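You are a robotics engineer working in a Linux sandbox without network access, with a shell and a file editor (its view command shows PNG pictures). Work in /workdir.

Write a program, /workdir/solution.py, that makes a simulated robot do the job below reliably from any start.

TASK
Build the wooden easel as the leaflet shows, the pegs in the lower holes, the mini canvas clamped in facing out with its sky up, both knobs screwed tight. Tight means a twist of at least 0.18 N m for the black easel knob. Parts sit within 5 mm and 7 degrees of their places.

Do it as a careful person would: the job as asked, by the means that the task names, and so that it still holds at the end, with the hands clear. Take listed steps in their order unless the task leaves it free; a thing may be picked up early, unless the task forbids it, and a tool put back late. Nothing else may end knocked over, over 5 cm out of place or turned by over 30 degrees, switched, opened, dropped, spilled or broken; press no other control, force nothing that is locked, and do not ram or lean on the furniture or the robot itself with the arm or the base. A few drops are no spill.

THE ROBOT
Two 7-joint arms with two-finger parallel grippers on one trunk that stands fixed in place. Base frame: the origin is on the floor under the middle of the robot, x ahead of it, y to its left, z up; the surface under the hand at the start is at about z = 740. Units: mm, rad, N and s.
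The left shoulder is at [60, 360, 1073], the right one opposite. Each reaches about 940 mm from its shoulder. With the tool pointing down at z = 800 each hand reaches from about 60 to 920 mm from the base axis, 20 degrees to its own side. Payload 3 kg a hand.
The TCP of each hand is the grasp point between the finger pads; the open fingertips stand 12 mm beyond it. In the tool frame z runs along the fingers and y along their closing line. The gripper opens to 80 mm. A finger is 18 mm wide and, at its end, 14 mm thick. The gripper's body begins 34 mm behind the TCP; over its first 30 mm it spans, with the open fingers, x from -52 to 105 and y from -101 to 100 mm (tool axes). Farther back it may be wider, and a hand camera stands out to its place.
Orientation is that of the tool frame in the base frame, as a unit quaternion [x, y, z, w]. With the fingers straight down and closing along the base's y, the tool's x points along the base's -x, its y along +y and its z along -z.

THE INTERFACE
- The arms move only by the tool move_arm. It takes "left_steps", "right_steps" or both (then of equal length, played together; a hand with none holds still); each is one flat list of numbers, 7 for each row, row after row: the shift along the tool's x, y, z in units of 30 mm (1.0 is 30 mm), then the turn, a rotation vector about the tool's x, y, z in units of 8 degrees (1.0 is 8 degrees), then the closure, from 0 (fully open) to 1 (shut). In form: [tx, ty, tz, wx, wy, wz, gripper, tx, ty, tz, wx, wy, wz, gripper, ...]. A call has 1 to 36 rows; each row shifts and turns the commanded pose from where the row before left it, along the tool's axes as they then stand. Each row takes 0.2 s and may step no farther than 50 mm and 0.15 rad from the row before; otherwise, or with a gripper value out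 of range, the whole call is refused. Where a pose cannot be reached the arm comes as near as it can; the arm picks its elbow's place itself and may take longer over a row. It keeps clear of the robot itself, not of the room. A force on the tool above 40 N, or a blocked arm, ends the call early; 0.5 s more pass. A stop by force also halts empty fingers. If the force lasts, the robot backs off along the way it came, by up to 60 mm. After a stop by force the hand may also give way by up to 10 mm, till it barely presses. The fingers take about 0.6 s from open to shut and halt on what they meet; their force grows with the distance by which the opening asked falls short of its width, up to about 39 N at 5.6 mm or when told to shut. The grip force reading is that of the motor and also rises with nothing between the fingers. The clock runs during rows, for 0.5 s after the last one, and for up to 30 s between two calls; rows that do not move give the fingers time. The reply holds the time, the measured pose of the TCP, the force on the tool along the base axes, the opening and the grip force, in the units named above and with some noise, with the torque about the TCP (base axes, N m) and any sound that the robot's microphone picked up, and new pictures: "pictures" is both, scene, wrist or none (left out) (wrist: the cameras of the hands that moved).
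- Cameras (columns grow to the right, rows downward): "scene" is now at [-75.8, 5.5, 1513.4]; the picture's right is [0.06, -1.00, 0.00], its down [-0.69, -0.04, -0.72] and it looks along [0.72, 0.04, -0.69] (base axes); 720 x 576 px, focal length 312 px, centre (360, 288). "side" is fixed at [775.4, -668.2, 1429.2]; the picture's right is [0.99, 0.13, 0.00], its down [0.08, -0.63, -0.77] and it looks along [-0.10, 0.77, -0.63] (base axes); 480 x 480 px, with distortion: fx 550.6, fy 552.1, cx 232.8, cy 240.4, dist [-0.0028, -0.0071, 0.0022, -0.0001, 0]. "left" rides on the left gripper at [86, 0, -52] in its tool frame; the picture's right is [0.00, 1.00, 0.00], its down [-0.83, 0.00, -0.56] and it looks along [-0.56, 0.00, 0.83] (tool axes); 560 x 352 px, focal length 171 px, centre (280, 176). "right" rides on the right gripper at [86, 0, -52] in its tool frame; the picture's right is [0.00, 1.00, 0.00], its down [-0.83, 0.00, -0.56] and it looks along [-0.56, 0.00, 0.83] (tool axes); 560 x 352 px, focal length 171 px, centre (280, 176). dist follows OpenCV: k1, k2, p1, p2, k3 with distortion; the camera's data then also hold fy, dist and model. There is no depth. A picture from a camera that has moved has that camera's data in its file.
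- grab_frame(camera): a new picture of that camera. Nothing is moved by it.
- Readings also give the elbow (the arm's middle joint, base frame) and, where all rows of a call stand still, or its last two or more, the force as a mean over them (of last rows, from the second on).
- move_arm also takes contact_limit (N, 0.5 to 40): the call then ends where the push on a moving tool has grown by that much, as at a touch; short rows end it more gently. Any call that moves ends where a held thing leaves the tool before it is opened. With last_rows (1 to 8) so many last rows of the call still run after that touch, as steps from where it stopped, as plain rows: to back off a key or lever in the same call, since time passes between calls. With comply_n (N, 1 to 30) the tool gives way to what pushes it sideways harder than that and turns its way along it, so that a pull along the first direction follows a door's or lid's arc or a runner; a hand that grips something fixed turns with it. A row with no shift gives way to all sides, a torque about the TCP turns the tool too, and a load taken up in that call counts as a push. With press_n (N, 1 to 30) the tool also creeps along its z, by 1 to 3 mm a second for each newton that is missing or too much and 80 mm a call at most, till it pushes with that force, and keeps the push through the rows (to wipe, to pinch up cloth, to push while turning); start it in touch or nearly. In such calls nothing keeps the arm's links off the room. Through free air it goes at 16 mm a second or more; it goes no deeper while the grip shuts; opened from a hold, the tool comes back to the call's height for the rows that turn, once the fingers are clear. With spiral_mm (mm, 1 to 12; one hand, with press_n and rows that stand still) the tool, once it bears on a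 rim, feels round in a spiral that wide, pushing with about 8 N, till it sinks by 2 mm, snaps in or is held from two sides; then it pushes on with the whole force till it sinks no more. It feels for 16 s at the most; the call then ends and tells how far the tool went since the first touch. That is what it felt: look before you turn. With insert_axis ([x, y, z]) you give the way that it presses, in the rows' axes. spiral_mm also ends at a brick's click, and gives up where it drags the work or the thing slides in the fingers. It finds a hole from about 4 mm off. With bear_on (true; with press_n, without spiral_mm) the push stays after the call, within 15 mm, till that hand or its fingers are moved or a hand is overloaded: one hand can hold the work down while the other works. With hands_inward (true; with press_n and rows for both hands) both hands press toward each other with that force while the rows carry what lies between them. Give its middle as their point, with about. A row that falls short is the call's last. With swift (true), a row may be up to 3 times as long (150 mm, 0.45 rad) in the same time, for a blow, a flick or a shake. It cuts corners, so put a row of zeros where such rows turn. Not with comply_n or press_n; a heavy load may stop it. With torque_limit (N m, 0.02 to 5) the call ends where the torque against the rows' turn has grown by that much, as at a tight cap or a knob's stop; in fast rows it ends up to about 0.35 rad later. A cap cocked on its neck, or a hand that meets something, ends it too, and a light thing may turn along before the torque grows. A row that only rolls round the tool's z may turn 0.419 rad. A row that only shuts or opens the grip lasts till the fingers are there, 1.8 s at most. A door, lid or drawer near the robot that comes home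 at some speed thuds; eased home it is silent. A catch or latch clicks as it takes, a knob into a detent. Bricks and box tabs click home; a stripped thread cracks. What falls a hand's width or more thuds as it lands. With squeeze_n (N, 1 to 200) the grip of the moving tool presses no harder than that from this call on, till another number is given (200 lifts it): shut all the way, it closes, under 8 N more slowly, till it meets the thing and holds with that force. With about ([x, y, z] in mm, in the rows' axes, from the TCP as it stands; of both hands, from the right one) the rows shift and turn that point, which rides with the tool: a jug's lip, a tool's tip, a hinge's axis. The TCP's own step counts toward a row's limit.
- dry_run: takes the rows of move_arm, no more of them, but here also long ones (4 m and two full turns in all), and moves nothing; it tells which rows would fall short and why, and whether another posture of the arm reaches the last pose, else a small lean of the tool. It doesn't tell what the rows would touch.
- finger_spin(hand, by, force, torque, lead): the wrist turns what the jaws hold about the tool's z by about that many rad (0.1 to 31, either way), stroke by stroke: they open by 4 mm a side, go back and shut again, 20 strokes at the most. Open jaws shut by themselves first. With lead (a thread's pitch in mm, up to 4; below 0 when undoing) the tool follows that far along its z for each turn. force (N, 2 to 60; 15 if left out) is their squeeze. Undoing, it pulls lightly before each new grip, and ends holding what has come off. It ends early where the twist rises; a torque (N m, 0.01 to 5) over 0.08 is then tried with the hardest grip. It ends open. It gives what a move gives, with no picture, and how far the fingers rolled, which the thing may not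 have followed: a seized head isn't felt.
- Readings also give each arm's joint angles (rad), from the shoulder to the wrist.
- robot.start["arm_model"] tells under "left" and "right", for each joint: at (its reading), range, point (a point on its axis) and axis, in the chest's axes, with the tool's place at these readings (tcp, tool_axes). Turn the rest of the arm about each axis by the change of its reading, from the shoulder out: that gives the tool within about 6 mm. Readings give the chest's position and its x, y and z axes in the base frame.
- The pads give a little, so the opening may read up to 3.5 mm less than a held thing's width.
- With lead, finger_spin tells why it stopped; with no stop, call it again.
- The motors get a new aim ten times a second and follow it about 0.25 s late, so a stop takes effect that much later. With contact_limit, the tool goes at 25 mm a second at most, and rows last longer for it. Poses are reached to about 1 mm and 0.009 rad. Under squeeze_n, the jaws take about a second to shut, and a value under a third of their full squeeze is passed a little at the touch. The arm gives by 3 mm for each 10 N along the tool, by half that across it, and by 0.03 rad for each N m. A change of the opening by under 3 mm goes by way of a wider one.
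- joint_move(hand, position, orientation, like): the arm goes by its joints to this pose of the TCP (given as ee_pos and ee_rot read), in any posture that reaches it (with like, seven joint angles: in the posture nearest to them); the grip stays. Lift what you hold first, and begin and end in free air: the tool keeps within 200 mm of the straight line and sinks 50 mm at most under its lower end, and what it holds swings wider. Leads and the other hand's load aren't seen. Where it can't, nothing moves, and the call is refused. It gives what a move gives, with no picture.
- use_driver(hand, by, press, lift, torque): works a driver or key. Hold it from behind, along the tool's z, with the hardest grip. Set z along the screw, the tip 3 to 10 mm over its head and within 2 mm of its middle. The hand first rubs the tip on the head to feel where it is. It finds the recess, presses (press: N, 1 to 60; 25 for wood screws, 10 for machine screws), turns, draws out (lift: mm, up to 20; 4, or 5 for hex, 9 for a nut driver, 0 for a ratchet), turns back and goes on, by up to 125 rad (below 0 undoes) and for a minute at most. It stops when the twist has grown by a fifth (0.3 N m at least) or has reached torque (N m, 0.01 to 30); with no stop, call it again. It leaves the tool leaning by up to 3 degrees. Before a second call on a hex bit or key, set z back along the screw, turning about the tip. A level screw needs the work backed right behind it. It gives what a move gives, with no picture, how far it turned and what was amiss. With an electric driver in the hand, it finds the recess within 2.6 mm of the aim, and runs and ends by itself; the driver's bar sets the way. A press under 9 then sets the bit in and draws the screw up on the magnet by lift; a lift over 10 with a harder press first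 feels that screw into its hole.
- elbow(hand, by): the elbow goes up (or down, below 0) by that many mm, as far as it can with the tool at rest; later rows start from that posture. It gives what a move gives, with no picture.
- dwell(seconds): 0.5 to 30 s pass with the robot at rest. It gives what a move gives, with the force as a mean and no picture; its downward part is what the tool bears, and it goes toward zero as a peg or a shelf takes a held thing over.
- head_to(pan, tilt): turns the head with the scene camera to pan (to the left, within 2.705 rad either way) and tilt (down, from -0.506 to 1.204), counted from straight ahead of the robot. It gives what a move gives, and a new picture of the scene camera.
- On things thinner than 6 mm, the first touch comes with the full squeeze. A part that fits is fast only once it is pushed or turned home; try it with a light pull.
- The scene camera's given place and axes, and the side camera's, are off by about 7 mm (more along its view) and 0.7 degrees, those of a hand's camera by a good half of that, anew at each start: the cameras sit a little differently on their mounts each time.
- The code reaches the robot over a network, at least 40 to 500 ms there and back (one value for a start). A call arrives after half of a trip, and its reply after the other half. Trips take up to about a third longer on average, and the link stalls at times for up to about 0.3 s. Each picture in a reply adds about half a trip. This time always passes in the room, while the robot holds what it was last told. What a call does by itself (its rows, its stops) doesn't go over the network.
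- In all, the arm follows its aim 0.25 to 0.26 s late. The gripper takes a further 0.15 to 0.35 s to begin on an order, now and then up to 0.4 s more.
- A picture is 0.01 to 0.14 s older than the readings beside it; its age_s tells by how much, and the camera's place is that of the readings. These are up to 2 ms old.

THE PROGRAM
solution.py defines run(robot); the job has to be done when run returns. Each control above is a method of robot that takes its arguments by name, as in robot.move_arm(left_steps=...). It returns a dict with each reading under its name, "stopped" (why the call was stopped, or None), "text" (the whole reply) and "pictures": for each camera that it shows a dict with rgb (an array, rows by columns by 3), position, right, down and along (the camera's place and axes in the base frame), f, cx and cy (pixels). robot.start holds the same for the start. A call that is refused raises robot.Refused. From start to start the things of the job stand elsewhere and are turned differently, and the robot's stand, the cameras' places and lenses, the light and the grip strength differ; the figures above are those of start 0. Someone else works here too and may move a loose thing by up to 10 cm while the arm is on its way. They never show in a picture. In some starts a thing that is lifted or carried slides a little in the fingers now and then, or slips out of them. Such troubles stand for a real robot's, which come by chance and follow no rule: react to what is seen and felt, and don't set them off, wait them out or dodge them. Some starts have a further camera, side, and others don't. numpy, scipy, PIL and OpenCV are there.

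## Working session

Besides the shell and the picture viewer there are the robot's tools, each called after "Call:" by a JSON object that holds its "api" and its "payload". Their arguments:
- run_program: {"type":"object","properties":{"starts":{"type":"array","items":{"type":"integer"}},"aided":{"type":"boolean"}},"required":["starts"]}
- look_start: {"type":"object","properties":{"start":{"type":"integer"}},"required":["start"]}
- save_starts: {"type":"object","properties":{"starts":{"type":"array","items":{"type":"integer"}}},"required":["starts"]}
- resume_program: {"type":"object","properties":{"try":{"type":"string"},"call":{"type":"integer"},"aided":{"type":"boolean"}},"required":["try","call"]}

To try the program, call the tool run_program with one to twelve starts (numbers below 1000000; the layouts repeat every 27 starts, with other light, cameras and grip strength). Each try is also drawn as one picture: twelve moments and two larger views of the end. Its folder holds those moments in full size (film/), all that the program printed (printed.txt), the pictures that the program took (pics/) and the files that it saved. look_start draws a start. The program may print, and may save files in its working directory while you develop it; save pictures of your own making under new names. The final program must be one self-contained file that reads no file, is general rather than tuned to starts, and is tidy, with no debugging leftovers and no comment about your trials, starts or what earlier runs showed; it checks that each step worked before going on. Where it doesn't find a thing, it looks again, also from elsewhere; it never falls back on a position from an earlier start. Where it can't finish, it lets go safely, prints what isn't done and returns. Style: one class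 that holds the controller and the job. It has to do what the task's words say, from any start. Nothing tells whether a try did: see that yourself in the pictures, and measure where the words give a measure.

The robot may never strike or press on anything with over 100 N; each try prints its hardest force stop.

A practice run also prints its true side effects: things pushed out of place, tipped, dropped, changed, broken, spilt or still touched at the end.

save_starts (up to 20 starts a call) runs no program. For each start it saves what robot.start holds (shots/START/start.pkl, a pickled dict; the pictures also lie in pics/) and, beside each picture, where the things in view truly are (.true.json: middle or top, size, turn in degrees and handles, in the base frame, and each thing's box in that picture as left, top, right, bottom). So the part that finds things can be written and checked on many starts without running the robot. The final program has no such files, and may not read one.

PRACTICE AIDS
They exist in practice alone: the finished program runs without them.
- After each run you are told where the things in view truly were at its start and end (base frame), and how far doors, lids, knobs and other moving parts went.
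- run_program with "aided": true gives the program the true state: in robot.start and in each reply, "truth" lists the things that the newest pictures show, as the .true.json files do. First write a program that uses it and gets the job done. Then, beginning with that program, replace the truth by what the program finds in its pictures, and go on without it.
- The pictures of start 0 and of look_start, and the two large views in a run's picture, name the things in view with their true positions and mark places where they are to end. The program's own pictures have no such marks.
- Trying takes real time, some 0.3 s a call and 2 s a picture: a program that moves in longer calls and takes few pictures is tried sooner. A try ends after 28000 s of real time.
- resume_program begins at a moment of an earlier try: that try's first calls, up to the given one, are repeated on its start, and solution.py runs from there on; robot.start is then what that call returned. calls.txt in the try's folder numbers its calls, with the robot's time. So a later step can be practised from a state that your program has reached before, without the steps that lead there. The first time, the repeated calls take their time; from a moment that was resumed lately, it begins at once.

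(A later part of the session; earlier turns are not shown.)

```bash
cd /workdir; cat src/n_vision.py
```

```text
    # ------------------------------------------------------------ pictures

    def look(self, hand):
        return self.view_of(hand, self.robot.grab_frame(camera=hand)['pictures'][hand])

    def peer(self, hand, points, wishes):
        """Looks at the points from near by, about along one of the wished directions."""
        self.opening[hand] = 80.0
        cameras = pose(np.mean(points, 0)) @ SIGHTS
        tools, eyes = cameras @ inverse(CAMERA), cameras[:, :3, 3]
        screens = self.room + self.arm_boxes(OTHER[hand]) + self.solids(self.known(), CORES)
        costs = (np.degrees(np.arccos(0.999 * (cameras[:, :3, 2] @ unit(wishes).T).max(1)))
                 + 0.25 * np.linalg.norm(SIGHTS[:, :3, 3], axis=1) + 25 * tools[:, 2, 2]
                 + 90 * np.mean([hidden(point, eyes, screens) for point in points], 0))
        free = np.nonzero(clearance(tools, self.body(hand), self.obstacles(hand) + TABLETOP) > 20)[0]
        best = free[np.argsort(costs[free])[:150]]
        Q, room = self.postures(hand, tools[best])
        effort = 6 * np.abs(Q - self.joints[hand]).sum(2) - 60 * np.minimum(room, 0.4)
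        costs = costs[best] + np.where(room > 0.2, effort, np.inf).min(1)
        for tool in tools[best[np.argsort(costs)[:12:2]]]:
            trial = self.imagine()
            if trial.glide(hand, [tool]) and trial.way_out(hand):
                self.travel(hand, tool)
                break
        view = self.look(hand)
        self.rest(hand)
        return view

    def view_of(self, hand, picture):
        axes = Rotation.from_matrix(np.c_[picture['right'], picture['down'], picture['along']])
        view = SimpleNamespace(
            hand=hand, given=pose(picture['position'], axes.as_matrix()), f=picture['f'],
            centre=np.array([picture['cx'], picture['cy']]) - 0.5, image=picture['rgb'].astype(np.float32),
            arms=self.arm_boxes(OTHER[hand])
            + placed(self.tool[hand], grown(PALM[:1] + finger_boxes(self.width[hand]), 1.5)))
        tone = tones(view.image)
        if hand not in self.table_tone:
            spots = lattice([box((520, -600, TABLE), (950, 700, TABLE))], (25, 70, 1))
            spots = spots[self.in_sight(view, spots, view.arms)]
            self.table_tone[hand] = usual_tone(read(tone, self.project(view, spots)))
        tone -= self.table_tone[hand]
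        view.colours = colour_maps(tone - table_light(tone))
        return view

    def camera(self, view):
        return view.given @ self.mounting[view.hand]

    def project(self, view, points):
        local = apply(inverse(self.camera(view)), points)
        return view.centre + view.f * local[:, :2] / np.maximum(local[:, 2:], 1e-3)

    def in_sight(self, view, points, blockers):
        pixels = self.project(view, points)
        seen = ((pixels > 2) & (pixels < np.array(view.image.shape[1::-1]) - 3)).all(1)
        seen[seen] = ~hidden(self.camera(view)[:3, 3], points[seen], blockers)
        return seen

    def cover(self, view, boxes):
        """The pixels that the boxes fill."""
        mask, camera = np.zeros(view.image.shape[:2], np.uint8), self.camera(view)
        for solid in boxes:
            points = lattice([solid], np.maximum(4, solid[1] // 25).astype(int))
            points = points[(points - camera[:3, 3]) @ camera[:3, 2] > 5]
            if len(points):
                cv2.fillConvexPoly(mask, cv2.convexHull(self.project(view, points).round().astype(np.int32)), 1)
        return mask

    def blockers(self, view, part):
        """What may hide the part in this view."""
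        eye = self.camera(view)[:3, 3]
        boxes = view.arms + grown(self.solids(self.known([part]), CORES), -0.4)
        points = apply(part.pose, lattice(SOLIDS[part.kind]))
        rays = np.linspace(eye, points.mean(0), 12)
        spread = np.linalg.norm(points - points.mean(0), axis=1).max() * np.linspace(0, 1, 12)
        near = (point_gaps(rays, boxes).T < spread + np.linalg.norm(rays[1] - eye)).any(1)
        return list(itertools.compress(boxes, near))

    # ------------------------------------------------------------ fitting the parts to the pictures

    def traces(self, views, parts):
        """The points on the parts' edges that each view should show."""
        traces = []
        for view, part in itertools.product(views, parts):
            eye = apply(inverse(part.pose), self.camera(view)[:3, 3])
            distance = point_gaps(eye, SOLIDS[part.kind]).min()
            points, directions = edge_points(part.kind, eye, max(1.2, 2.5 * distance / view.f))
            seen = ~hidden(eye, points, grown(CORES[part.kind], -0.4))
            seen[seen] = self.in_sight(view, apply(part.pose, points[seen]), self.blockers(view, part))
            if seen.sum() > 3:
                traces.append(SimpleNamespace(view=view, part=part, points=points[seen],
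                                              directions=directions[seen]))
        return traces

    def measure(self, traces, freedoms, reach):
        """Edge strengths across the traces, and how far each freedom would move them (pixels)."""
        strengths, effects = [], []
        for trace in traces:
            view, camera = trace.view, self.camera(trace.view)
            points = apply(trace.part.pose, trace.points)
            pixels = self.project(view, points)
            ahead = self.project(view, apply(trace.part.pose, trace.points + trace.directions))
            normals = unit((ahead - pixels + 1e-9)[:, ::-1] * (1, -1))
            depth = (points - camera[:3, 3]) @ camera[:3, 2:3]
            slope = np.c_[view.f * normals, -((pixels - view.centre) * normals).sum(1)] / depth
            stride = np.maximum(1, 0.65 * np.linalg.norm(slope, axis=1, keepdims=True))    # coarser near by
            offsets, strength = contrast(view.image, pixels, stride * normals, reach)
            slope = slope / stride @ camera[:3, :3].T
            columns = [np.zeros((len(points), 0))]
            for freedom in freedoms:
                if freedom.hand:
                    sign, frame = -(freedom.hand == view.hand), camera
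                else:
                    sign, frame = any(trace.part is part for part in freedom.parts), freedom.frame
                lever = np.cross(points - frame[:3, 3], slope)
                columns.append(sign * np.c_[slope @ frame[:3, :3], lever @ frame[:3, :3]] * freedom.spread)
            strengths.append(strength)
            effects.append(np.hstack(columns))
        return offsets, np.concatenate(strengths), np.concatenate(effects)

    def freedom(self, parts, frame, shifts, degrees, hand=None):
        """Lets the parts, or a hand's camera, move by about so much along and about frame's axes."""
        return SimpleNamespace(parts=parts, frame=frame, hand=hand, used=np.zeros(6),
                               spread=np.r_[shifts, np.radians(degrees)].astype(float))

    def sliding(self, parts, mm, degrees):
        """The freedom of things that stand on the table."""
        return self.freedom(parts, pose(middle_of(parts[0].kind, parts[0].pose)), (mm, mm, 0), (0, 0, degrees))

    def tumbling(self, part, mm):
        """The freedom of a part that leans on something."""
        middle, half = bulk(part.kind)
        return self.freedom([part], part.pose @ middle, (mm, mm, mm), np.degrees(mm / np.sqrt(half @ half - half ** 2)))

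    def wobble(self):
        """The freedoms for what is left of the cameras' errors."""
        return [self.freedom([], None, (0.7, 0.7, 0.7), (0.15, 0.15, 0.15), hand) for hand in HANDS]

    def use(self, freedom, amounts):
        freedom.used += amounts
        step = twist(amounts * freedom.spread)
        if freedom.hand:
            self.mounting[freedom.hand] = self.mounting[freedom.hand] @ step
        for part in freedom.parts:
            part.pose = rigid(freedom.frame @ step @ inverse(freedom.frame) @ part.pose)

    def scan(self, traces, freedom):
        """Tries a grid over the three weightiest motions of a freedom, then each of them finely."""
        offsets, strength, effect = self.measure(traces, [freedom], 10)
        rows = np.nonzero(effect.any(1))[0]
        if not len(rows):
            return
        strength, effect = np.sqrt(np.minimum(strength[rows], 0.5)), effect[rows]

        def best(trials, weights):
            rows = np.nonzero(weights > 0.2)[0]
            rows = rows[::len(rows) // 900 + 1]
            index = np.clip(np.round(2 * (trials @ effect[rows].T - offsets[0])), 0, len(offsets) - 1)
            merit = strength[rows, index.astype(int)] @ weights[rows] + 1
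            return trials[np.argmax(merit * (1 - 0.006 * ((trials + freedom.used) ** 2).sum(1)))]

        sizes = np.sqrt((effect ** 2).mean(0))
        motions, axes = np.argsort(-sizes)[:3], [np.zeros(1)] * 6
        for i in motions:
            half = int(min(7, np.ceil(3 * sizes[i])))
            axes[i] = np.arange(-half, half + 1) * 2.5 / max(half, 1)
        amounts = best(np.array(list(itertools.product(*axes))), np.ones(len(rows)))
        for i in motions[sizes[motions] > 0]:
            trials = np.where(np.arange(6) == i, np.linspace(-2.5, 2.5, 41)[:, None], amounts)
            amounts = best(trials, np.abs(effect[:, i]) / np.abs(effect[:, i]).max())
        self.use(freedom, amounts)

    def fit(self, views, freedoms, parts=(), scan=()):
        """Moves the parts and cameras till their edges lie on those in the pictures.

        Freedoms given under scan are first searched coarsely."""
        parts = {id(part): part for group in (parts, *(f.parts for f in freedoms)) for part in group}
        traces = self.traces(views, parts.values())
        if not traces:
            return
        for freedom in scan:
            self.scan(traces, freedom)
        for reach in (2.5, 2, 2, 1.5, 1.5):
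            offsets, strength, effect = self.measure(traces, freedoms, reach)
            miss, height = nearest_edge(offsets, strength)
            weight = ramp(height, 0.02, 0.15) / (1 + (3 * miss / reach) ** 2)
            used = np.concatenate([freedom.used for freedom in freedoms])
            amounts = np.linalg.solve(effect.T @ (weight[:, None] * effect) + np.eye(len(used)),
                                      effect.T @ (weight * miss) - used)
            for freedom, amount in zip(freedoms, amounts.reshape(-1, 6)):
                self.use(freedom, amount)

    def share(self, views, part, points, colour, facing=None):
        """The share of these points of the part that show the colour; None if hardly any is seen."""
        values = []
        for view in views:
            eye = apply(inverse(part.pose), self.camera(view)[:3, 3])
            if facing is None or unit(eye - points.mean(0)) @ facing > 0.2:
                seen = apply(part.pose, points)
                seen = seen[self.in_sight(view, seen, self.blockers(view, part))]
                values += list(read(view.colours[colour], self.project(view, seen)).ravel())
        return np.mean(values) if len(values) >= 8 else None

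    def support(self, views, part):
        """How well the views bear out the part at its pose, from 0 to 1: by the share of it that
        shows in the right colour, and the share found of its edges and of those that fix it lengthwise."""
        colour = COLOUR[part.kind]
        patches = [(lattice([bulk(part.kind)], (7, 3, 7), 2.5), colour)] + PAINTING * (part.kind == 'canvas')
        shares = [share for patch in patches if (share := self.share(views, part, *patch)) is not None]
        traces = self.traces(views, [part])
        if not traces or not shares:
            return 0.0
        lengthwise = self.freedom([part], part.pose, np.eye(3)[bulk(part.kind)[1].argmax()], (0, 0, 0))
        offsets, strength, effect = self.measure(traces, [lengthwise], 2)
        miss, height = nearest_edge(offsets, strength)
        found = ramp(height, 0.02, 0.1) * ramp(np.abs(miss), 1.3, 0.6)
        weights = ramp(np.abs(effect).sum(1), 0.05, 0.25)
        ends = (found @ weights + 3 * found.mean()) / (weights.sum() + 3)
        alone = 1.0
        if part.kind in HALOS and part.seat is None:
            alone = ramp(self.share(views, part, HALOS[part.kind], colour) or 0, 0.7, 0.3)
        DEBUG(part, shares + [alone, ends], found)
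        return alone * ramp(np.mean(shares), 0.15, 0.85) * min(ends, found.mean()) * len(found) / (len(found) + 20)

    # ------------------------------------------------------------ finding the parts

    def overhead(self, view, image, height):
        """An image of the view laid on the grid of the table at a height; -1 where it shows nothing."""
        inward = inverse(self.camera(view))
        plane = np.c_[CELL * inward[:3, :2], apply(inward, (*GRID_CORNER, TABLE + height))]
        lens = np.array([[view.f, 0, view.centre[0]], [0, view.f, view.centre[1]], [0, 0, 1]])
        laid = cv2.warpPerspective(image, lens @ plane, GRID_SIZE, borderValue=-1,
                                   flags=cv2.INTER_NEAREST | cv2.WARP_INVERSE_MAP)
        columns, rows = np.meshgrid(*map(np.arange, GRID_SIZE), sparse=True)
        return np.where(plane[2, 0] * columns + plane[2, 1] * rows + plane[2, 2] > 10, laid, -1)

    def layers(self, views, colour, height, boxes):
        """For each view, how well each cell of the grid fits the colour; -1 where it is hidden."""
        return np.array([self.overhead(view, np.where(
            self.cover(view, grown(view.arms, 2.5) + boxes), -1, view.colours[colour]), height)
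            for view in views], np.float32)

    def footprint(self, boxes):
        """The cells of the grid that lie under the boxes."""
        mask = np.zeros(GRID_SIZE[::-1], np.uint8)
        for solid in boxes:
            cells = (lattice([solid])[:, :2] - GRID_CORNER) / CELL
            cv2.fillConvexPoly(mask, cv2.convexHull(cells.round().astype(np.int32)), 1)
        return mask

    def map_table(self, views):
        """Finds the table's outline."""
        layers = self.layers(views, 'thing', 1, [])
        bare = ((layers >= 0) & (layers < 0.3)).any(0).astype(np.uint8)
        _, labels, sizes, _ = cv2.connectedComponentsWithStats(cv2.erode(bare, np.ones((5, 5))))
        largest = labels == 1 + np.argmax(sizes[1:, cv2.CC_STAT_AREA])
        outline = cv2.approxPolyDP(cv2.convexHull(cv2.findNonZero(largest.astype(np.uint8))), 2, True)
        self.on_table = cv2.dilate(cv2.fillConvexPoly(0 * bare, outline, 1), np.ones((5, 5)))
        self.outline = GRID_CORNER + CELL * outline[:, 0]

    def map_room(self, views):
        """Puts boxes round whatever else is on the table: where no view sees through to bare table."""
        known = grown(self.solids(self.known()), 5)
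        left = self.outline[:, 1].max()
        self.room = [box((0, left, TABLE), (1400, left + 100, 1700))]     # a wall may stand at the table's end
        allowed = cv2.erode(self.on_table, np.ones((11, 11)), borderValue=1)
        allowed[:, GRID_SIZE[0] // 2:] = 1
        allowed &= 1 - self.footprint(grown(known, 8))
        for low, high in ((3, 25), (25, 55), (55, 95), (95, 160), (160, 230), (230, 300)):
            layers = self.layers(views, 'thing', low, known + grown(self.room[:1], 20))
            filled = (layers > 0.7).any(0) & ~((layers >= 0) & (layers < 0.3)).any(0) & (allowed > 0)
            filled = cv2.morphologyEx(filled.astype(np.uint8), cv2.MORPH_OPEN, np.ones((5, 5)))
            allowed &= cv2.erode(filled, np.ones((11, 11))) if low > 50 else cv2.dilate(filled, np.ones((31, 31)))
            for tile in tiles(filled):
                near, far = GRID_CORNER + CELL * (np.reshape(tile, (2, 2)) - 0.5)
                self.room.append(box((*near, TABLE), (*far, TABLE + high)))
        if not self.missing():
            self.clutter = self.room

    def guesses(self, views, part, rest):
        """Poses in which the part may be lying in this way."""
        boxes = above(grown(self.solids(self.known([part])), 1.5), TABLE + rest.height - 6)
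        layers = self.layers(views, rest.colour or COLOUR[part.kind], rest.height, boxes)
        seen = layers >= 0
        evidence = ((layers * seen).sum(0) / (seen.sum(0) + 0.15 * len(views) ** 0.5)) ** 2 * self.on_table
        places = rectangles(evidence.astype(np.float32), rest.length / CELL, rest.width / CELL,
                            3 if rest.length > 60 else 7)
        return [shift(*(GRID_CORNER + CELL * np.array([column, row])), TABLE) @ turn(Z, angle) @ frame
                for column, row, angle in places for frame in rest.frames]

    def volume(self, views, part):
        """For each cell above the table: 1 where the part's colour fills it, -1 where not, 0 if it is hidden."""
        colour, alike, others = COLOUR[part.kind], grown(self.clutter, 3) + grown(self.room[:1], 20), []
        for other in self.known([part]):
            share = self.share(views, other, lattice([bulk(other.kind)], (5, 3, 3), 2.5), colour) or 0
            (alike if share > 0.25 else others).extend(grown(self.solids([other]), 1.5))
        views = [copy.copy(view) for view in views]
        for view in views:
            view.colours = {colour: np.where(self.cover(view, alike), -1, view.colours[colour])}
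        volume = []
        for height in np.arange(0.5, 26) * LAYER:
            layers = self.layers(views, colour, height, above(others, TABLE + height))
            count = (layers >= 0).sum(0)
            filled = 2 * ramp(np.maximum(layers, 0).sum(0) / np.maximum(count, 1), 0.2, 0.9) ** 2 - 1
            volume.append(np.where(self.on_table, filled * count / (count + 2), -1).astype(np.float32))
        return np.pad(volume, 1, constant_values=-1)

    def fallen_poses(self, views, part):
        """Poses, however tilted, in which the part rests on something and fills the space that shows its colour."""
        rng, volume, points = np.random.default_rng(self.surveys), self.volume(views, part), filling(part.kind)
        centring, spacing = pose(-points.mean(0)), np.array([CELL, CELL, LAYER])
        points, cores = apply(centring, points), placed(centring, CORES[part.kind])
        origin, others = np.r_[GRID_CORNER, TABLE + LAYER / 2] - spacing, self.solids(self.known([part]), CORES)

        def filled(poses):
            cells = (apply_all(poses, points) - origin) / spacing
            return map_coordinates(volume, cells.T[::-1], order=1, mode='nearest').mean(0)

        def merit(poses):
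            return filled(poses) + 0.06 * clearance(poses, cores, others + TABLETOP, 0) - 0.01 * poses[:, 2, 3]

        cells = np.argwhere(volume > 0.15)[:, ::-1]
        if not len(cells):
            return []
        turns = (Rotation.from_rotvec(rng.uniform(0, np.pi / 2, (2400, 1)) * Z)
                 * Rotation.concatenate([Rotation.create_group('O')] * 100))
        places = origin + spacing * rng.choice(cells, 2400) - turns.apply(rng.choice(points, 2400))
        best = climb(pose(places, turns.as_matrix()), merit, 1.7 * points.std(0), rng)
        return list(best[filled(best) > 0.03][:3] @ centring)

    def floor_under(self, point):
        line = np.linspace(point, (*point[:2], TABLE - 1), 400)
        return line[np.argmax(point_gaps(line, self.solids(self.known(), CORES) + TABLETOP).min(1) < 0)]

    def examine(self, part, T):
        """Looks at a small part from near by, to tell which way up it lies."""
        part.pose, middle = None, middle_of(part.kind, T)
        hand, floor = 'left' if middle[1] > 0 else 'right', self.floor_under(middle)
        views = [self.peer(hand, [middle], [wish]) for wish in ((1, 0, -0.8), (0, -OUTWARD[hand], -0.6))]
        lies = [shift(), turn(Y, 180)] + [turn(Z, angle) @ turn(Y, 90) for angle in ROUND]
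        return self.best_of(views, part, [grounded(part.kind, lie, floor) for lie in lies], 3.5, 8, SURE)

    def recover(self, views, part):
        """Searches for a part that has been moved or has fallen, perhaps into its place."""
        step = next((step for step in STEPS if not self.is_done(step)), STEPS[0])
        screwed = part.kind != 'knob' or part.step is step
        if step.kind == part.kind and screwed and self.sits(views, part, step, SURE):
            return
        best = self.search(views, part), part.pose
        if part.kind in SPINS:
            poses, best = [part.pose] * bool(best[0]) + self.fallen_poses(views, part), (0, None)
            for T in poses:
                if best[0] < 0.6:
                    best = max(best, (self.examine(part, T), part.pose), key=lambda found: found[0])
        elif best[0] < 0.75:
            middle = pose(filling(part.kind).mean(0))
            rolls = (0, 90, 180, 270) if part.kind == 'upright' else (0, 180)
            poses = [T @ middle @ turn(X, over) @ turn(Z, roll) @ inverse(middle)
                     for T in self.fallen_poses(views, part) for over in (0, 180) for roll in rolls]
            if self.best_of(views, part, [T for T in poses if T[2, 2] > -0.6], 3, least=max(best[0] + 0.05, FOUND)):
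                return
        part.pose = best[1]

    def hints(self, part):
        """The stand is likely to be under the canvas, and the block under the knobs."""
        if part.kind == 'stand':
            return [canvas.pose @ shift(z=TABLE - canvas.pose[2, 3]) for canvas in self.loose('canvas')]
        knobs = [knob.pose[:2, 3] for knob in self.loose('knob')] * (part.kind == 'block')
        return [shift(*a, TABLE) @ turn(Z, np.degrees(np.arctan2(*(b - a)[::-1]))) @ shift(-20)
                for a, b in itertools.permutations(knobs, 2)]

    def best_of(self, views, part, poses, mm=2.5, degrees=1.5, least=FOUND):
        """Fits the part from each of the poses and keeps the one that the views bear out best."""
        others, mounting = self.solids(self.known(self.group(part))), self.mounting
        best = least, None
        for T in poses:
            if clearance(T, [bulk(part.kind)], others)[0] > -mm - 2:
                self.place(part, T)
                level = np.abs(T[2, :3]).max() > 0.99999
                freedom = self.sliding(self.group(part), mm, degrees) if level else self.tumbling(part, mm)
                self.mounting = dict(mounting)
                self.fit(views, [freedom, *self.wobble()], scan=[freedom])
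                merit = self.support(views, part)
                if merit > best[0]:
                    best = merit, part.pose
        self.mounting = mounting
        self.place(part, best[1])
        return best[0] if part.pose is not None else 0

    def search(self, views, part):
        self.place(part, None)
        poses = [T for rest in RESTS[part.kind] for T in self.guesses(views, part, rest)]
        return self.best_of(views, part, self.hints(part) + poses, least=KNOB_FOUND if part.kind == 'knob' else FOUND)

    def calibrate(self, views, scan=0):
        """Finds how the cameras sit on the hands, together with the places of the known parts."""
        cameras = [self.freedom([], None, (4, 4, 6), (0.5, 0.5, 0.5), hand) for hand in HANDS]
        places = [self.sliding(self.group(part), 3, 2) for part in self.known() if part.seat is None]
        if places:
            self.fit(views, cameras + places, scan=(cameras + places) * scan)

    def recognise(self, views):
        """Checks the parts that are known, and searches for the others."""
        first = not self.known()
        if self.outline is None:
            self.map_table(views)
        if first:
            self.search(views, self.base)
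            self.calibrate(views, 2)
            self.search(views, self.base)
            self.calibrate(views)
        for part in self.known():
            if part.seat is None:
                self.best_of(views, part, [part.pose])
        for part in self.parts:
            if part.pose is None and part.seat is None:
                plain = first or self.base.pose is None or part.kind in FIXTURES
                (self.search if plain else self.recover)(views, part)
        if first:
            self.calibrate(views)
            self.map_table(views)
        self.map_room(views)

    def survey(self):
        """Looks over the whole table with both hands, each time from somewhat different places."""
        views = []
        nudge = 25 * self.surveys ** 0.5 * apply(turn(Z, 137 * self.surveys), X)
        self.surveys += 1
        self.rest('right')
        for hand in HANDS:
            self.opening[hand] = 80.0
            for x, y, height, bearing, tilt in STATIONS[hand]:
                station = shift(x, y, TABLE + height) @ turn(Z, bearing) @ DOWN @ turn(Y, tilt) @ shift(-86, 0, 52)
                for by in (nudge, nudge + 90 * OUTWARD[hand] * Y, (-40, 0, 100)):
                    goal = moved(station, by)
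                    roomy = clearance(goal, self.body(hand), self.obstacles(hand))[0] > 20
                    path = roomy and self.route(hand, goal)
                    if path:
                        self.go(hand, path)
                        views.append(self.look(hand))
                        break
            self.rest(hand)
        self.recognise(views)
```

```bash
cd /workdir; cat src/b_parts.py
```

```text
# ---------------------------------------------------------------- the parts
# Each part has its own frame: x along its length, its front towards -y, z = 0 at its foot.

RAIL = shift(0, 12, 56.4) @ turn(X, -10)    # the top of the base's rail; z runs up the uprights
SOCKET = 30.0                               # depth of the rail's sockets
SIDES = (60, -60)                           # where the uprights stand along the rail
PEG_HOLE = 62 - SOCKET                      # heights above the rail ...
LEDGE_SEAT = PEG_HOLE + 7
CANVAS_SEAT = LEDGE_SEAT + 16
CLAMP_SEAT = CANVAS_SEAT + 127 - 7
CROWN_SEAT = 236 - SOCKET
KNOB_SEAT = CROWN_SEAT + 12
STUD_TIP = 260 - SOCKET

BLOCKS = {
    'base': [box((-120, -80, 0), (120, 80, 16)), box((-110, -20, -44), (110, 20, 0), RAIL)],
    'upright': [box((-8, -8, 0), (8, 8, 230)), box((-5.5, -5.5, 0), (5.5, 5.5, 236))],
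    'trough': [box((-100, -2, 0), (100, 34, 14)), box((-100, -34, 0), (100, 34, 4)),
               box((-100, -34, 0), (100, -28.5, 14))],
    'ledge': [box((-110, -26.5, 0), (110, 26.5, 16)), box((-110, -26.5, 0), (110, -18.5, 23))],
    'clamp': [box((-82, -26.5, 7), (82, 26.5, 23)), box((-82, -26.5, 0), (82, -18.5, 23))],
    'crown': [box((-85, -12, 0), (85, 12, 12))],
    'canvas': [box((-89, -8, 0), (89, 8, 127))],
    'block': [box((-90, -20, 0), (90, 20, 32))],
    'stand': [box((-60, -40, 0), (60, 40, 12)), box((-60, 10, 0), (60, 20, 34)),
              box((-60, -20, 0), (60, -10, 34))],
    'peg': [], 'knob': [box((-6, -6, 6), (6, 6, 20))],
}
RODS = {    # radius, bottom and top of what is round about a part's z
    'upright': [(3, 236, 260)], 'peg': [(3, 0, 28), (7, 28, 48)], 'knob': [(7.5, 0, 6), (13.4, 6, 17.7)],
}
SOLIDS = {kind: boxes + [box((-r, -r, low), (r, r, high)) for r, low, high in RODS.get(kind, ())]
          for kind, boxes in BLOCKS.items()}
CORES = {kind: boxes + [box((-0.72 * r, -0.72 * r, low), (0.72 * r, 0.72 * r, high), turn(Z, angle))
                        for r, low, high in RODS.get(kind, ()) for angle in (0, 45)]
         for kind, boxes in BLOCKS.items()}


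def bulk(kind):
    """The largest box of a part."""
    return max(CORES[kind], key=lambda solid: solid[1].prod())


def middle_of(kind, T):
    return (T @ bulk(kind)[0])[..., :3, 3]


def lowest(kind, T):
    """The height of the part's lowest point."""
    rods = [box((-r, 0, low), (r, 0, high), turn(Z, angle))
            for r, low, high in RODS.get(kind, ()) for angle in range(0, 180, 15)]
    return apply(T, lattice(BLOCKS[kind] + rods))[:, 2].min()


def grounded(kind, T, point):
    """T shifted so that the part stands on the floor with its middle over the point."""
    return moved(T, point - np.r_[middle_of(kind, T)[:2], lowest(kind, T)])


def levelled(kind, T):
    """The pose that the part tips into from T, on a level floor."""
    up = np.round(T[2, :3] / np.abs(T[2, :3]).max() / 1.999)
    tip = Rotation.align_vectors([Z], [T[:3, :3] @ up])[0].as_matrix()
    return grounded(kind, pose(rotation=tip) @ T, np.r_[middle_of(kind, T)[:2], lowest(kind, T)])


def loop(points):
    points = np.array(points, float)
    return list(zip(points, np.roll(points, -1, 0)))


def loft(*loops):
    """The edges of polygons with equally many corners, and those that join them."""
    joins = [pair for a, b in zip(loops, loops[1:]) for pair in zip(np.array(a), np.array(b))]
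    return sum(map(loop, loops), joins)


def profile(length, corners):
    return loft(*[[(x, y, z) for y, z in corners] for x in (-length / 2, length / 2)])


def slab(length, width, height):
    return profile(length, [(-width / 2, 0), (width / 2, 0), (width / 2, height), (-width / 2, height)])


def square(size, x, y, z):
    return [(x + a * size / 2, y + b * size / 2, z) for a, b in ((1, 1), (-1, 1), (-1, -1), (1, -1))]


def circle(radius, frame):
    angles = np.arange(12) * np.pi / 6
    return loop(apply(frame, 1.02 * radius * np.c_[np.cos(angles), np.sin(angles), 0 * angles]))


def slots(y, *heights):
    return [edge for x in SIDES for z in heights for edge in loop(square(17.5, x, y, z))]


EDGES = {
    'base': slab(240, 160, 16) + [apply(RAIL, edge) for edge in (
        profile(220, [(-20, -44.5), (20, -37.5), (20, 0), (-20, 0)])
        + loop(square(16.8, 60, 0, 0)) + loop(square(16.8, -60, 0, 0)))],
    'upright': loft(square(16, 0, 0, 0), square(16, 0, 0, 230), square(11, 0, 0, 236)) + [
        edge for y in (-8, 8) for z in (62, 84) for edge in circle(3.3, shift(0, y, z) @ turn(X, 90))],
    'trough': slots(16, 0, 14) + profile(200, [
        (-34, 0), (34, 0), (34, 14), (-2, 14), (-2, 4), (-28.5, 4), (-28.5, 14), (-34, 14)]),
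    'ledge': slots(9.5, 0, 16) + profile(220, [
        (-26.5, 0), (26.5, 0), (26.5, 16), (-18.5, 16), (-18.5, 23), (-26.5, 23)]),
    'clamp': slots(9.5, 7, 23) + profile(164, [
        (-26.5, 0), (-18.5, 0), (-18.5, 7), (26.5, 7), (26.5, 23), (-26.5, 23)]),
    'crown': slab(170, 24, 12) + [edge for x in SIDES for z in (0, 12) for edge in circle(4, shift(x, 0, z))],
    'canvas': slab(178, 16, 127),
    'block': slab(180, 40, 32) + circle(3.75, shift(-68, 0, 32)) + circle(3.75, shift(-23, 0, 32)),
    'stand': profile(120, [(-40, 0), (40, 0), (40, 12), (20, 12), (20, 34), (10, 34), (10, 12),
                           (-10, 12), (-10, 34), (-20, 34), (-20, 12), (-40, 12)]),
    'peg': [], 'knob': circle(3, shift(z=20)),
}


def edge_points(kind, eye, spacing):
    """Points on a part's edges, as seen from eye, with the edges' directions."""
    edges = list(EDGES[kind])
    for radius, low, high in RODS.get(kind, ()):
        toward = np.degrees(np.arctan2(eye[1], eye[0]))
        aside = np.degrees(np.arccos(min(1, radius / np.hypot(*eye[:2]))))
        edges += [apply(turn(Z, toward + side * aside), [(radius, 0, low), (radius, 0, high)])
                  for side in (1, -1)]
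        for z, faces in ((low, eye[2] < low), (high, eye[2] > high)):
            edges += [(a, b) for a, b in circle(radius, shift(z=z))
                      if faces or (a + b)[:2] @ eye[:2] > 2 * radius ** 2]
    start, end = np.array(edges, float).transpose(1, 0, 2)
    counts = np.ceil(np.linalg.norm(end - start, axis=1) / spacing).astype(int)
    edge = np.repeat(np.arange(len(counts)), counts)
    along = (np.arange(len(edge)) - (np.cumsum(counts) - counts)[edge] + 0.5) / counts[edge]
    return start[edge] + along[:, None] * (end - start)[edge], unit(end - start)[edge]


def lattice(boxes, counts=(2, 2, 2), inset=0.0):
    """Points spread through the boxes; by default their corners."""
    grid = np.array(list(itertools.product(*[np.linspace(-1, 1, n) for n in counts])))
    return np.concatenate([apply(middle, grid * np.maximum(half - inset, 0)) for middle, half in boxes])


def filling(kind):
    """Points spread evenly through a part."""
    corners = lattice(CORES[kind])
    points = np.random.default_rng(0).uniform(corners.min(0), corners.max(0), (1000, 3))
    return points[point_gaps(points, CORES[kind]).min(1) < 0][:200]


def grown(boxes, by):
    return [(middle, half + by) for middle, half in boxes]


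def above(boxes, height):
    """Those of the boxes that reach above the height."""
    return [(middle, half) for middle, half in boxes if middle[2, 3] + np.abs(middle[2, :3]) @ half > height]


def hidden(eye, points, boxes):
    """Whether one of the boxes lies between the eye and each of the points."""
    blocked = np.zeros(len(points), bool)
    for middle, half in boxes:
        origin = (eye - middle[:3, 3]) @ middle[:3, :3]
        rays = middle[:3, :3].T @ (points - eye).T + 1e-9
        first, second = (-half - origin)[:, None] / rays, (half - origin)[:, None] / rays
        enter, leave = np.minimum(first, second).max(0), np.maximum(first, second).min(0)
        blocked |= (enter < leave) & (enter < 1) & (enter > 0)
    return blocked


# ---------------------------------------------------------------- the leaflet's steps

def leaflet_step(kind, seat, top, gate, feel, force, turns=(0,), aside=0):
    """A part's seat in the rail's frame. Along the seat's z, the part may first touch at the height
    top and is caught below the height gate; feel is the spacing of the search for that opening."""
    return SimpleNamespace(kind=kind, seat=seat, top=top, gate=gate, feel=feel, force=force,
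                           turns=turns, aside=aside)


ROUND = range(0, 360, 30)
STEPS = [
    *[leaflet_step('upright', shift(x, 0, -SOCKET), SOCKET, 20, 2, 12, (0, 180)) for x in SIDES],
    leaflet_step('trough', shift(0, -16, 0), STUD_TIP, 194, 3, 6),
    *[leaflet_step('peg', shift(x, 20, PEG_HOLE) @ turn(X, 90), 28, 21, 1.5, 3, (90, 270)) for x in SIDES],
    leaflet_step('ledge', shift(0, -9.5, LEDGE_SEAT), STUD_TIP - LEDGE_SEAT, 194 - LEDGE_SEAT, 3, 6),
    leaflet_step('canvas', shift(0, -18, CANVAS_SEAT), 7, 3.5, 2, 4, aside=-15),
    leaflet_step('clamp', shift(0, -9.5, CLAMP_SEAT), STUD_TIP - 7 - CLAMP_SEAT, 12, 3, 6),
    leaflet_step('crown', shift(0, 0, CROWN_SEAT), STUD_TIP - CROWN_SEAT, 17, 1.3, 6, (0, 180)),
    *[leaflet_step('knob', shift(x, 0, KNOB_SEAT), STUD_TIP - KNOB_SEAT, 8.5, 1.3, 3, ROUND) for x in SIDES],
]
for number, each in enumerate(STEPS):
    each.number = number
PLAY = {    # how much fitted parts may be off their seats, along and about their own axes
    'upright': ((0, 0, 0), (0.5, 0.5, 0)), 'peg': ((0.3, 0.3, 3), (1, 1, 0)), 'canvas': ((2.5, 1, 0.5), (0.5, 0.2, 0.3)),
    **dict.fromkeys(('trough', 'ledge', 'clamp', 'crown', 'knob'), ((1.2, 1.2, 0.7), (0.5, 0.2, 0.4)))}
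FEELING = [(0, 0)] + [(r * np.cos(a), r * np.sin(a)) for r, n in ((1, 6), (2, 12))
                      for a in np.pi / 2 + np.arange(n) * 2 * np.pi / n]


def built(count):
    """The boxes, in the base's frame, of the parts that so many steps put on it."""
    return [solid for step in STEPS[:count] for solid in placed(RAIL @ step.seat, SOLIDS[step.kind])]


# ---------------------------------------------------------------- ways to take hold of the parts

def hold(pose, opening, width, cost, lift=45, mode='firm', fits=True, slack=np.eye(4)):
    """The tool's pose in a part's frame. fits tells whether the part may be fitted from this grip,
    and slack how the part gives way as the fingers close."""
    return SimpleNamespace(pose=pose, opening=opening, width=width, cost=cost + 6 * apart(slack, np.eye(4))[1],
                           lift=lift, mode=mode, fits=fits, slack=slack)


def from_above(x, y, floor, roll, tilt):
    """The tool, tilted about its closing line, with its fingertips just above the floor."""
    depth = 12 * np.cos(np.radians(tilt)) + 9 * abs(np.sin(np.radians(tilt)))
    return shift(x, y, floor + depth + 1.4) @ DOWN @ turn(Z, roll) @ turn(Y, tilt)


def across(y, floor, opening, width, places, tilts, frame=np.eye(4), **more):
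    """Grips across a part's width, at places along its length."""
    return [hold(frame @ from_above(x, y, floor, roll, tilt), opening, width, 0.6 * abs(x) + abs(tilt), **more)
            for x in places for roll in (0, 180) for tilt in tilts]


def pressing(top, y=0, frame=np.eye(4), opening=40, places=(0,)):
    """The fingertips on a part's top, to push it or to slide it over the table."""
    return [hold(frame @ shift(x, y, top) @ DOWN @ turn(Z, roll) @ turn(Y, sign * tilt)
                 @ shift(9 * sign * np.sign(tilt), 0, -12), opening, opening, tilt + abs(x), 0, 'press')
            for x in places for roll in (90, -90) for tilt in (0, 20, 35, 50) for sign in {1, 1 - 2 * bool(tilt)}]


LYING = [turn(Z, roll) @ shift(-8, 0, 0) @ turn(Y, 90) for roll in (0, 90, 180, 270)]   # an upright's sides
GRIPS = {
    'base': across(0, -27, 62, 39.8, [0], (0, 20, -20), RAIL, lift=8)
    + across(0, -21, 62, 39.8, [0], (35, -35), RAIL, lift=8),
    'upright': [hold(side @ from_above(-112, 0, 0, roll, tilt), opening, 15.3, cost + 10 * (tilt != 28), fits=tilt == 28)
                for side in LYING for opening, cost in ((30, 0), (22, 15))
                for roll, tilt in ((180, 28), (180, 0), (0, 0))],
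    'trough': across(-31.2, 4, 17, 5.3, (0, 20, -20), (0, 15, -15)),
    'ledge': across(-22.5, 16, 18, 8.8, (0, 20, -20), (0, 15, -15)),
    'clamp': across(0, 6, 64, 52.6, (0, 20, -20), (0, 15, -15, 30, -30)),
    'crown': across(0, 0, 38, 22.9, (0, 30, -30), (0, 20, -20, 35, -35)),
    'canvas': across(0, 107, 34, 15.7, (0, 30, -30), (0, 20, -20, 35, -35, 50, -50)) + [
        grip for lean in (8, -8) for grip in across(0, 107, 58, 15.7, [0], (0, 20, -20), slack=turn(X, lean))],
    'peg': [hold(shift(z=42) @ DOWN @ turn(Y, tilt), 26, 13.2, abs(tilt))
            for tilt in (0, 15, -15, 30, -30, -40, 45, 55, 65, 75)]
    + [hold(frame @ from_above(0, 0, floor, roll, tilt), 26, 13.2, 80 + abs(tilt) / 4, fits=False)
       for frame, floor, rolls in ((shift(z=41) @ turn(Y, 90), -7, (0, 180)), (shift(z=48) @ turn(Y, 180), 8, [0]))
       for roll in rolls for tilt in (-28, -18, 0, 25, 45)],
    'knob': [hold(shift(z=16) @ DOWN, 40, 26.5, 0)] + [
        hold(shift(z=13) @ DOWN @ turn(Y, tilt) @ shift(z=-6), 40, 26.5, 40 + abs(tilt) / 4, fits=False)
        for tilt in range(-135, 136, 15)] + [
        hold(shift(z=20) @ turn(Y, 180) @ from_above(0, 0, 0.5, 0, tilt), 40, 26.5, 70, fits=False)
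        for tilt in (-30, 0, 30, 45)],
}
SPINS = {'peg': range(0, 360, 15), 'knob': ROUND}    # turns about z that change nothing
DRAGS = {
    'base': [hold(RAIL @ shift(x, 0, -13) @ turn(X, 10 + lean) @ DOWN @ turn(Z, roll) @ turn(Y, tilt),
                  66, 42, 0.4 * abs(x) + abs(tilt) + 2 * abs(lean + 10), 0, 'soft')
             for x in (0, 45, -45, 90, -90) for roll in (0, 180) for tilt in (0, 25, -25, 45, -45)
             for lean in (-10, 5, 20, -25)],
    'upright': [each for side in LYING for each in pressing(16, 0, side @ shift(-115))],
    **{kind: pressing(top, y, places=(0, 45, -45))
       for kind, top, y in (('trough', 14, 10), ('ledge', 16, 0), ('clamp', 23, 0), ('crown', 12, 0))},
}
for table in (GRIPS, DRAGS):     # the hand's body has to stay clear of the part
    table.update({kind: [grip for grip in grips if clearance(grip.pose, PALM, SOLIDS[kind])[0] > 1.5]
                  for kind, grips in table.items()})
PUSHES = {      # ways to push on fitted parts with the closed fingertips
    **{side: [push for roll in (0, 90) for push in pressing(90, 0, shift(z=55) @ turn(Y, angle) @ turn(Z, roll), 0)]
       for side, angle in (('one side', 90), ('other side', -90))},
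    'head': pressing(48, -5, opening=0),
    'top': [push for roll in (0, 90) for push in pressing(12, 0, turn(Z, roll), 0)],
}


def spins_of(kind):
    return np.array([turn(Z, angle) for angle in SPINS.get(kind, [0])])
```

```bash
cd /workdir; cat b.sh dev.py x_log.py x_cap.py x_drop.py res.py lg.sh; cat t_plan.py allplan.sh
```

```text
cat src/*.py dev.py "$@" > solution.py

import pickle
np.set_printoptions(precision=1,suppress=True,linewidth=170)
KIND={'easel base':'base','easel upright':'upright','brush trough':'trough','canvas ledge':'ledge','dark canvas clamp':'clamp','crown rail':'crown','ledge peg':'peg','black easel knob':'knob','mini canvas':'canvas','fittings block':'block','slotted canvas block':'stand'}
VERBOSE=False
def DEBUG(part,shares,found):
    if VERBOSE: print('      ',part.kind,part.pose[:3,3],'%.0f'%heading(part.pose),np.round(100*np.array(shares)),'%.2f %d'%(found.mean(),len(found)))
def DEBUG2(*a): pass
def truepose(t):
    k=KIND[t['name']]; T=pose(t['centre'])@turn(Z,t['yaw'])
    if k=='upright' and t['tilt']>45: return T@turn(Y,-90)@shift(0,0,-130)
    T[2,3]=t['foot_top_z'][0]; return T
def world(truth):
    return [SimpleNamespace(kind=KIND[t['name']],pose=truepose(t),seat=None) for t in truth if t['name'] in KIND]
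def err(p,T):
    if p.pose is None: return 'NONE'
    c=[t for t in T if t.kind==p.kind]
    if not c: return '?'
    t=min(c,key=lambda t:apart(t.pose,p.pose)[0]); c=(0,0,130) if p.kind=='upright' else (0,0,0)
    d=apply(p.pose,c)-apply(t.pose,c); a=apart(t.pose,p.pose)[1]
    return '%.1f,%.1f'%tuple(d[:2])+('z%.0f'%d[2] if abs(d[2])>1 else '')+('' if p.kind in('peg','knob') else '/%.1f'%(min(a,180-a) if p.kind in('crown','stand') else a))

import time,traceback
LOG=open('log.txt','w'); CALLS=open('moves.txt','w')
def log(*a): print(*a,file=LOG,flush=True)
def f1(v): return ','.join('%.1f'%x for x in v)
def six(T): return f1(T[:3,3])+'|'+f1(np.degrees(rotvec(T[:3,:3])))
class Dev(Easel):
    truth=(); calls=0; pics=0
    def note(s,reply):
        s.calls+=1; r=super().note(reply)
        h=getattr(s,'cur','left'); print(s.calls-1,'%.1f'%reply['t'],h[0],f1(s.tool[h][:3,3]),'F',f1(reply[h+'_ft_force']),'T',f1(10*np.array(reply[h+'_torque'])),'w%.1f'%s.width[h],'STOP' if reply.get('stopped') else '','>'.join(f.name for f in traceback.extract_stack()[-6:-1] if f.name not in('drive','line','attempt','run')),file=CALLS,flush=True)
        st=reply.get('stopped'); heard=[l for l in reply.get('text','').split('\n') if 'heard' in l.lower()]
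        if (st and 'as much as was asked' not in st) or heard: log('   ! c%d'%s.calls,st,heard)
        return r
    def drive(s,hand,*a,**k): s.cur=hand; return super().drive(hand,*a,**k)
    def go(s,hand,path):
        q=path and s.follow(hand,[path],s.joints[hand])[1][0,-1]
        try: super().go(hand,path)
        finally:
            if path and np.abs(q-s.joints[hand]).max()>0.15: log('   stray c%d n%d'%(s.calls,len(path)),hand,f1(q),f1(s.joints[hand]))
    def look(s,hand):
        o=s.robot.grab_frame(camera=hand); s.calls+=1; s.pics+=1; s.truth=o.get('truth') or (); s.recent={t['name']+str(np.round(np.array(t['centre'])/9)):t for t in s.truth}|(s.recent if getattr(s,'at',0)==s.calls-1 else {}); s.at=s.calls; s.truth=list(s.recent.values()); p=o['pictures'][hand]
        v=s.view_of(hand,p); v.n=s.pics; s.seen={(t['name'],tuple(t['centre'])):t for t in s.truth}|getattr(s,'seen',{})
        d=dict(p); d['rgb']=cv2.imencode('.png',p['rgb'])[1]
        st={k:x for k,x in s.__dict__.items() if k not in('robot','seen','last')}
        pickle.dump((hand,d,st),open('view%03d.pkl'%s.pics,'wb')); s.last=v
        return v
    def terr(s,p):
        if p.pose is None: return 'NONE'
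        c=[t for t in s.truth if KIND.get(t['name'])==p.kind]
        if not c: return '?'
        pts=apply(p.pose,[lattice(SOLIDS[p.kind]).min(0),lattice(SOLIDS[p.kind]).max(0)]).mean(0)
        t=min(c,key=lambda t:np.linalg.norm(pts-t['centre'])); return 'e'+f1(pts-t['centre'])+(' y%.1f t%.0f/%s'%((heading(p.pose)-t['yaw']+90)%180-90,np.degrees(np.arccos(p.pose[2,2])),t['tilt']) if p.kind not in SPINS else ' t%s'%t['tilt'])
    def recognise(s,views):
        t=time.process_time(); super().recognise(views); T=world(s.seen.values())
        log('survey c%d t%.0f cpu%.0f views%d room%d'%(s.calls,s.reply['t'],time.process_time()-t,len(views),len(s.room)),*[six(s.mounting[h]) for h in HANDS])
        log('  ',' '.join('%s %.2f %s'%(p.kind[:3],s.support(views,p) if p.pose is not None else 0,err(p,T)) for p in s.parts if p.seat is None))
    def survey(s): s.seen={}; super().survey()
    def best_of(s,*a,**k): s.merit=super().best_of(*a,**k); return s.merit
    def confirm(s,hand,part,spread=0):
        was=part.pose
        try: super().confirm(hand,part,spread)
        finally: log('  confirm v%d m%.2f d%s %s'%(s.pics,s.merit,f1(apart(was,part.pose)) if part.pose is not None else '-',s.terr(part)))
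    def take(s,plan):
        g=plan.grip; e=plan.way.poses[-1]@bulk(plan.part.kind)[0]
        log('TAKE c%d t%.0f %s %s %s%d'%(s.calls,s.reply['t'],plan.part.kind,plan.hand,g.mode,g.cost),'' if hasattr(plan.way,'turn') else '>%d,%d,%d'%(*e[:2,3],heading(e)))
        super().take(plan); log('  held w%.1f f%.0f'%(s.width[plan.hand],s.reply[plan.hand+'_finger_force']),six(s.in_tool[plan.hand]@g.pose))
    def inspect(s,views,*more):
        b=s.base.pose; ps=[p for f in more for p in f.parts]; was=[p.pose for p in ps]
        try: return super().inspect(views,*more)
        finally:
            if s.base.pose is not None: log('  inspect v%d m%s base d%s %s'%(s.pics,f1(10*np.array(s.merits)),f1(apart(b,s.base.pose)),s.terr(s.base)),*['%s d%s %s'%(p.kind,f1((inverse(w)@p.pose)[:3,3]),s.terr(p)) for p,w in zip(ps,was)],'lean',*[f1(apply(u.seat,(0,0,236))[:2]-u.step.seat[:2,3]) for u in s.fitted('upright')])
            else: log('  inspect v%d m%s'%(s.pics,f1(10*np.array(s.merits))))
    def state(s): return {k:x for k,x in s.__dict__.items() if k not in('robot','last','seen','truth')}
    def TASK(s,i): s.task=i; pickle.dump(s.state(),open('task%d.pkl'%i,'wb'))
    def push(s,hand,frame,height,force,step=1.0):
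        a=s.offset(hand,frame); r=super().push(hand,frame,height,force,step)
        if height<a[2]: log('    push %s>%.0f: %s F%s'%(f1(a),height,f1(s.offset(hand,frame)),f1(s.reply[hand+'_ft_force'])))
        return r
    def plug(s,hand,step,angle):
        r=super().plug(hand,step,angle); log('    plug',r,f1(s.offset(hand,s.rail()@step.seat))); return r
    def attempt(s,action,*a):
        try: action(*a)
        except (RuntimeError,s.robot.Refused) as e:
            log('TROUBLE c%d'%s.calls,e,'@','>'.join(f.name for f in traceback.extract_tb(e.__traceback__)[1:])); print('Trouble:',e)
            pickle.dump(s.state(),open('trouble%d.pkl'%s.calls,'wb')); return False
        return True
def DEBUG2(s,views,part,d,a): log('   final',part.kind,f1((inverse(part.step.seat)@part.seat)[:3,3]),'%.1f m%.2f'%(a,s.support(views,part)),s.terr(part))
def run(robot):
    if 'STATE' in globals():
        import base64,zlib
        s=Dev.__new__(Dev); s.__dict__=pickle.loads(zlib.decompress(base64.b64decode(STATE))); s.robot=robot; s.seen={}
        for p in s.parts:
            if p.seat is not None: p.step=min((q for q in STEPS if q.kind==p.kind),key=lambda q:apart(q.seat,p.step.seat)[0])
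        s.run(s.task)
    else: s=Dev(robot); s.run()
    log('END t%.0f cpu%.0f'%(s.reply['t'],time.process_time()),sum(p.seat is not None for p in s.parts))
_att=Dev.attempt
def att(s,*a):
    ok=_att(s,*a); s.bad=getattr(s,'bad',0)+(not ok)
    if s.bad>=CAP or s.reply['t']>3200: log('CAP'); raise SystemExit
    return ok
Dev.attempt=att; CAP=5
_run0=run
def run(robot):
    try: _run0(robot)
    except SystemExit: pass
def dataset(robot,L):
    s=Dev(robot); rng=np.random.default_rng(L+int(robot.start['left_ee_pos'][0]*10))
    n=3 if L%2 else 0
    for task in [(s.find_parts,),(s.set_base,),(s.gather_pegs,)]+[(s.fit_part,st) for st in STEPS[:n]]:
        for _ in range(3):
            if s.attempt(*task): break
            s.attempt(s.clear_hands); s.attempt(s.survey)
    s.recognise=lambda views: log('SET',views[0].n,views[-1].n)
    def st(s): return {k:x for k,x in s.__dict__.items() if k not in('robot','last','seen','truth','recognise')}
    Dev.state=st; rec=s.__dict__.pop('recognise'); Dev.recognise=lambda s,v: rec(v)
    def drop(step):
        parts=s.loose(step.kind); plan=s.plan_step(step,parts)
        if not plan: raise RuntimeError('no plan '+step.kind)
        hand=plan.hand; s.take(plan); tools=[s.holding(hand,T) for T in plan.way.poses]; path=s.route(hand,tools[0],tools[1:])
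        k=0 if rng.random()<0.25 or not path else rng.integers(1,len(path)+1)
        if k: s.go(hand,path[:k])
        p=s.held[hand]; log('DROP',p.kind,k,len(path or ()),six(p.pose)); p.lost=p.pose; s.held[hand]=None; p.pose=None; s.opening[hand]=plan.grip.opening+14; s.at_work[hand]=False
        s.drive(hand,(path or [])[k:k+3] or [s.aim[hand]],squeeze_n=200); s.line(hand,s.aim[hand]@shift(z=-30)); s.rest(hand)
    groups=[[0,3,9,6],[1,4,10,2],[5,7,8]] if n==0 else [[3,5,9,6],[4,7,8,10]]
    for g in groups:
        for i in g:
            if not s.attempt(drop,STEPS[i]): s.attempt(s.clear_hands)
        s.attempt(s.survey)
_run1=run
def run(robot):
    global CAP
    L=layout(robot); log('layout',L)
    if L in (1,2,3,4,5,6,10):
        CAP=12
        try: dataset(robot,L)
        except SystemExit: pass
    else: _run1(robot)
import sys,glob,pickle,zlib,base64,os
d=glob.glob('runs/%03d_*'%int(sys.argv[1])+(sys.argv[3] if len(sys.argv)>3 else ''))[0]; raw=open(d+'/task%s.pkl'%sys.argv[2],'rb').read()
os.system('sh b.sh x_log.py '+os.environ.get('X','')); open('solution.py','a').write('STATE=%r\n'%base64.b64encode(zlib.compress(raw)))
print(os.path.basename(d),'call',pickle.loads(raw)['calls']-1)
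# lg.sh DIR [width]: log with runs of pushes folded
awk '/^    push/{n++; last=$0; next} {if(n){print last " (x" n ")"; n=0} print}' $(ls -d runs/*$1* | tail -1)/log.txt | cut -c1-${2:-170}
exec(open('load.py').read())
from truth import things
import traceback
class Sim(Easel):
    def __init__(s,L):
        super().__init__(Fake(L)); s.L=L; s.T=world(things(L)); s.log=[]
        if not any(t.kind=='stand' for t in s.T):
            c=[t for t in s.T if t.kind=='canvas'][0]; s.T.append(SimpleNamespace(kind='stand',pose=moved(c.pose,-12*Z)))
    def survey(s):
        if s.surveys: raise SystemError
        s.surveys=1; T=list(s.T)
        for p in s.parts:
            i=[t.kind for t in T].index(p.kind); p.pose=T.pop(i).pose
            if p.kind in('peg','knob'): p.pose[:3,:3]=np.eye(3)
        src=[81,55,110,111,112,113,114,115,89,36,118,119,39,121,41,123,124,125,126,127,128,129,49,50,132,133,134][s.L]
        s.room,s.outline=pickle.load(open('v/room%d.pkl'%src,'rb'))
        s.rest('right'); s.rest('left')
    def TASK(s,i): pass
    def confirm(s,*a): pass
    def inspect(s,*a): return 1
    def check_seat(s,*a): pass
    def screw(s,hand): s.held[hand]=None; return True
    def look(s,hand): return None
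    def support(s,*a): return 1
    def view_of(s,*a): return None
    def fingers(s,hand,opening,**k):
        s.robot.block=s.want if opening==0 else 0; super().fingers(hand,opening,**k)
    def line(s,hand,goal,step=20,degrees=5,**k):
        return super().line(hand,goal,step,degrees,**k) and k.get('contact_limit')!=2
    def push(s,hand,frame,height,force,step=1): 
        s.line(hand,moved(s.aim[hand],(max(height,0)-s.offset(hand,frame)[2])*frame[:3,2]),10); return s.offset(hand,frame)[2]-(1.0 if force==3 else 0)+6*(force==2)
    def take(s,plan):
        s.want=plan.grip.width; g=plan.grip; e=plan.way.poses[-1]@bulk(plan.part.kind)[0]
        s.log.append('%s%s%s%d'%(plan.part.kind[:3],plan.hand[0].upper(),'' if g.mode=='firm' else g.mode[0],g.cost)+('' if hasattr(plan.way,'turn') else '>%d,%d,%d'%(*e[:2,3],heading(e)) ))
        super().take(plan)
    def attempt(s,action,*a): action(*a); return True
if __name__=='__main__':
  for L in map(int,sys.argv[1:]):
    t=time.time(); s=Sim(L); out='ok'
    try: 
        import io,contextlib
        with contextlib.redirect_stdout(io.StringIO()): s.run()
    except RuntimeError as e:
        out='FAIL %s @%s'%(e,'>'.join(f.name for f in traceback.extract_tb(e.__traceback__)[3:])); pickle.dump(s.__dict__,open('v/fail%d.pkl'%L,'wb'))
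    print(L,out,'cpu %.0f t %.0f short %d room %.2f'%(time.time()-t,s.robot.t,s.robot.short,s.robot.least),' '.join(s.log),flush=True)
export OMP_NUM_THREADS=1 OPENBLAS_NUM_THREADS=1
echo ${@:-$(seq 0 26)} | xargs -n1 -P2 timeout 900 python t_plan.py > v/p0.txt 2>&1; sort -n v/p0.txt | sed 's/ uprL0 uprL0 troL0 pegR0 pegR0 ledL0/ ../; s/ knoR0 knoR0/ ../' | cut -c1-330
```

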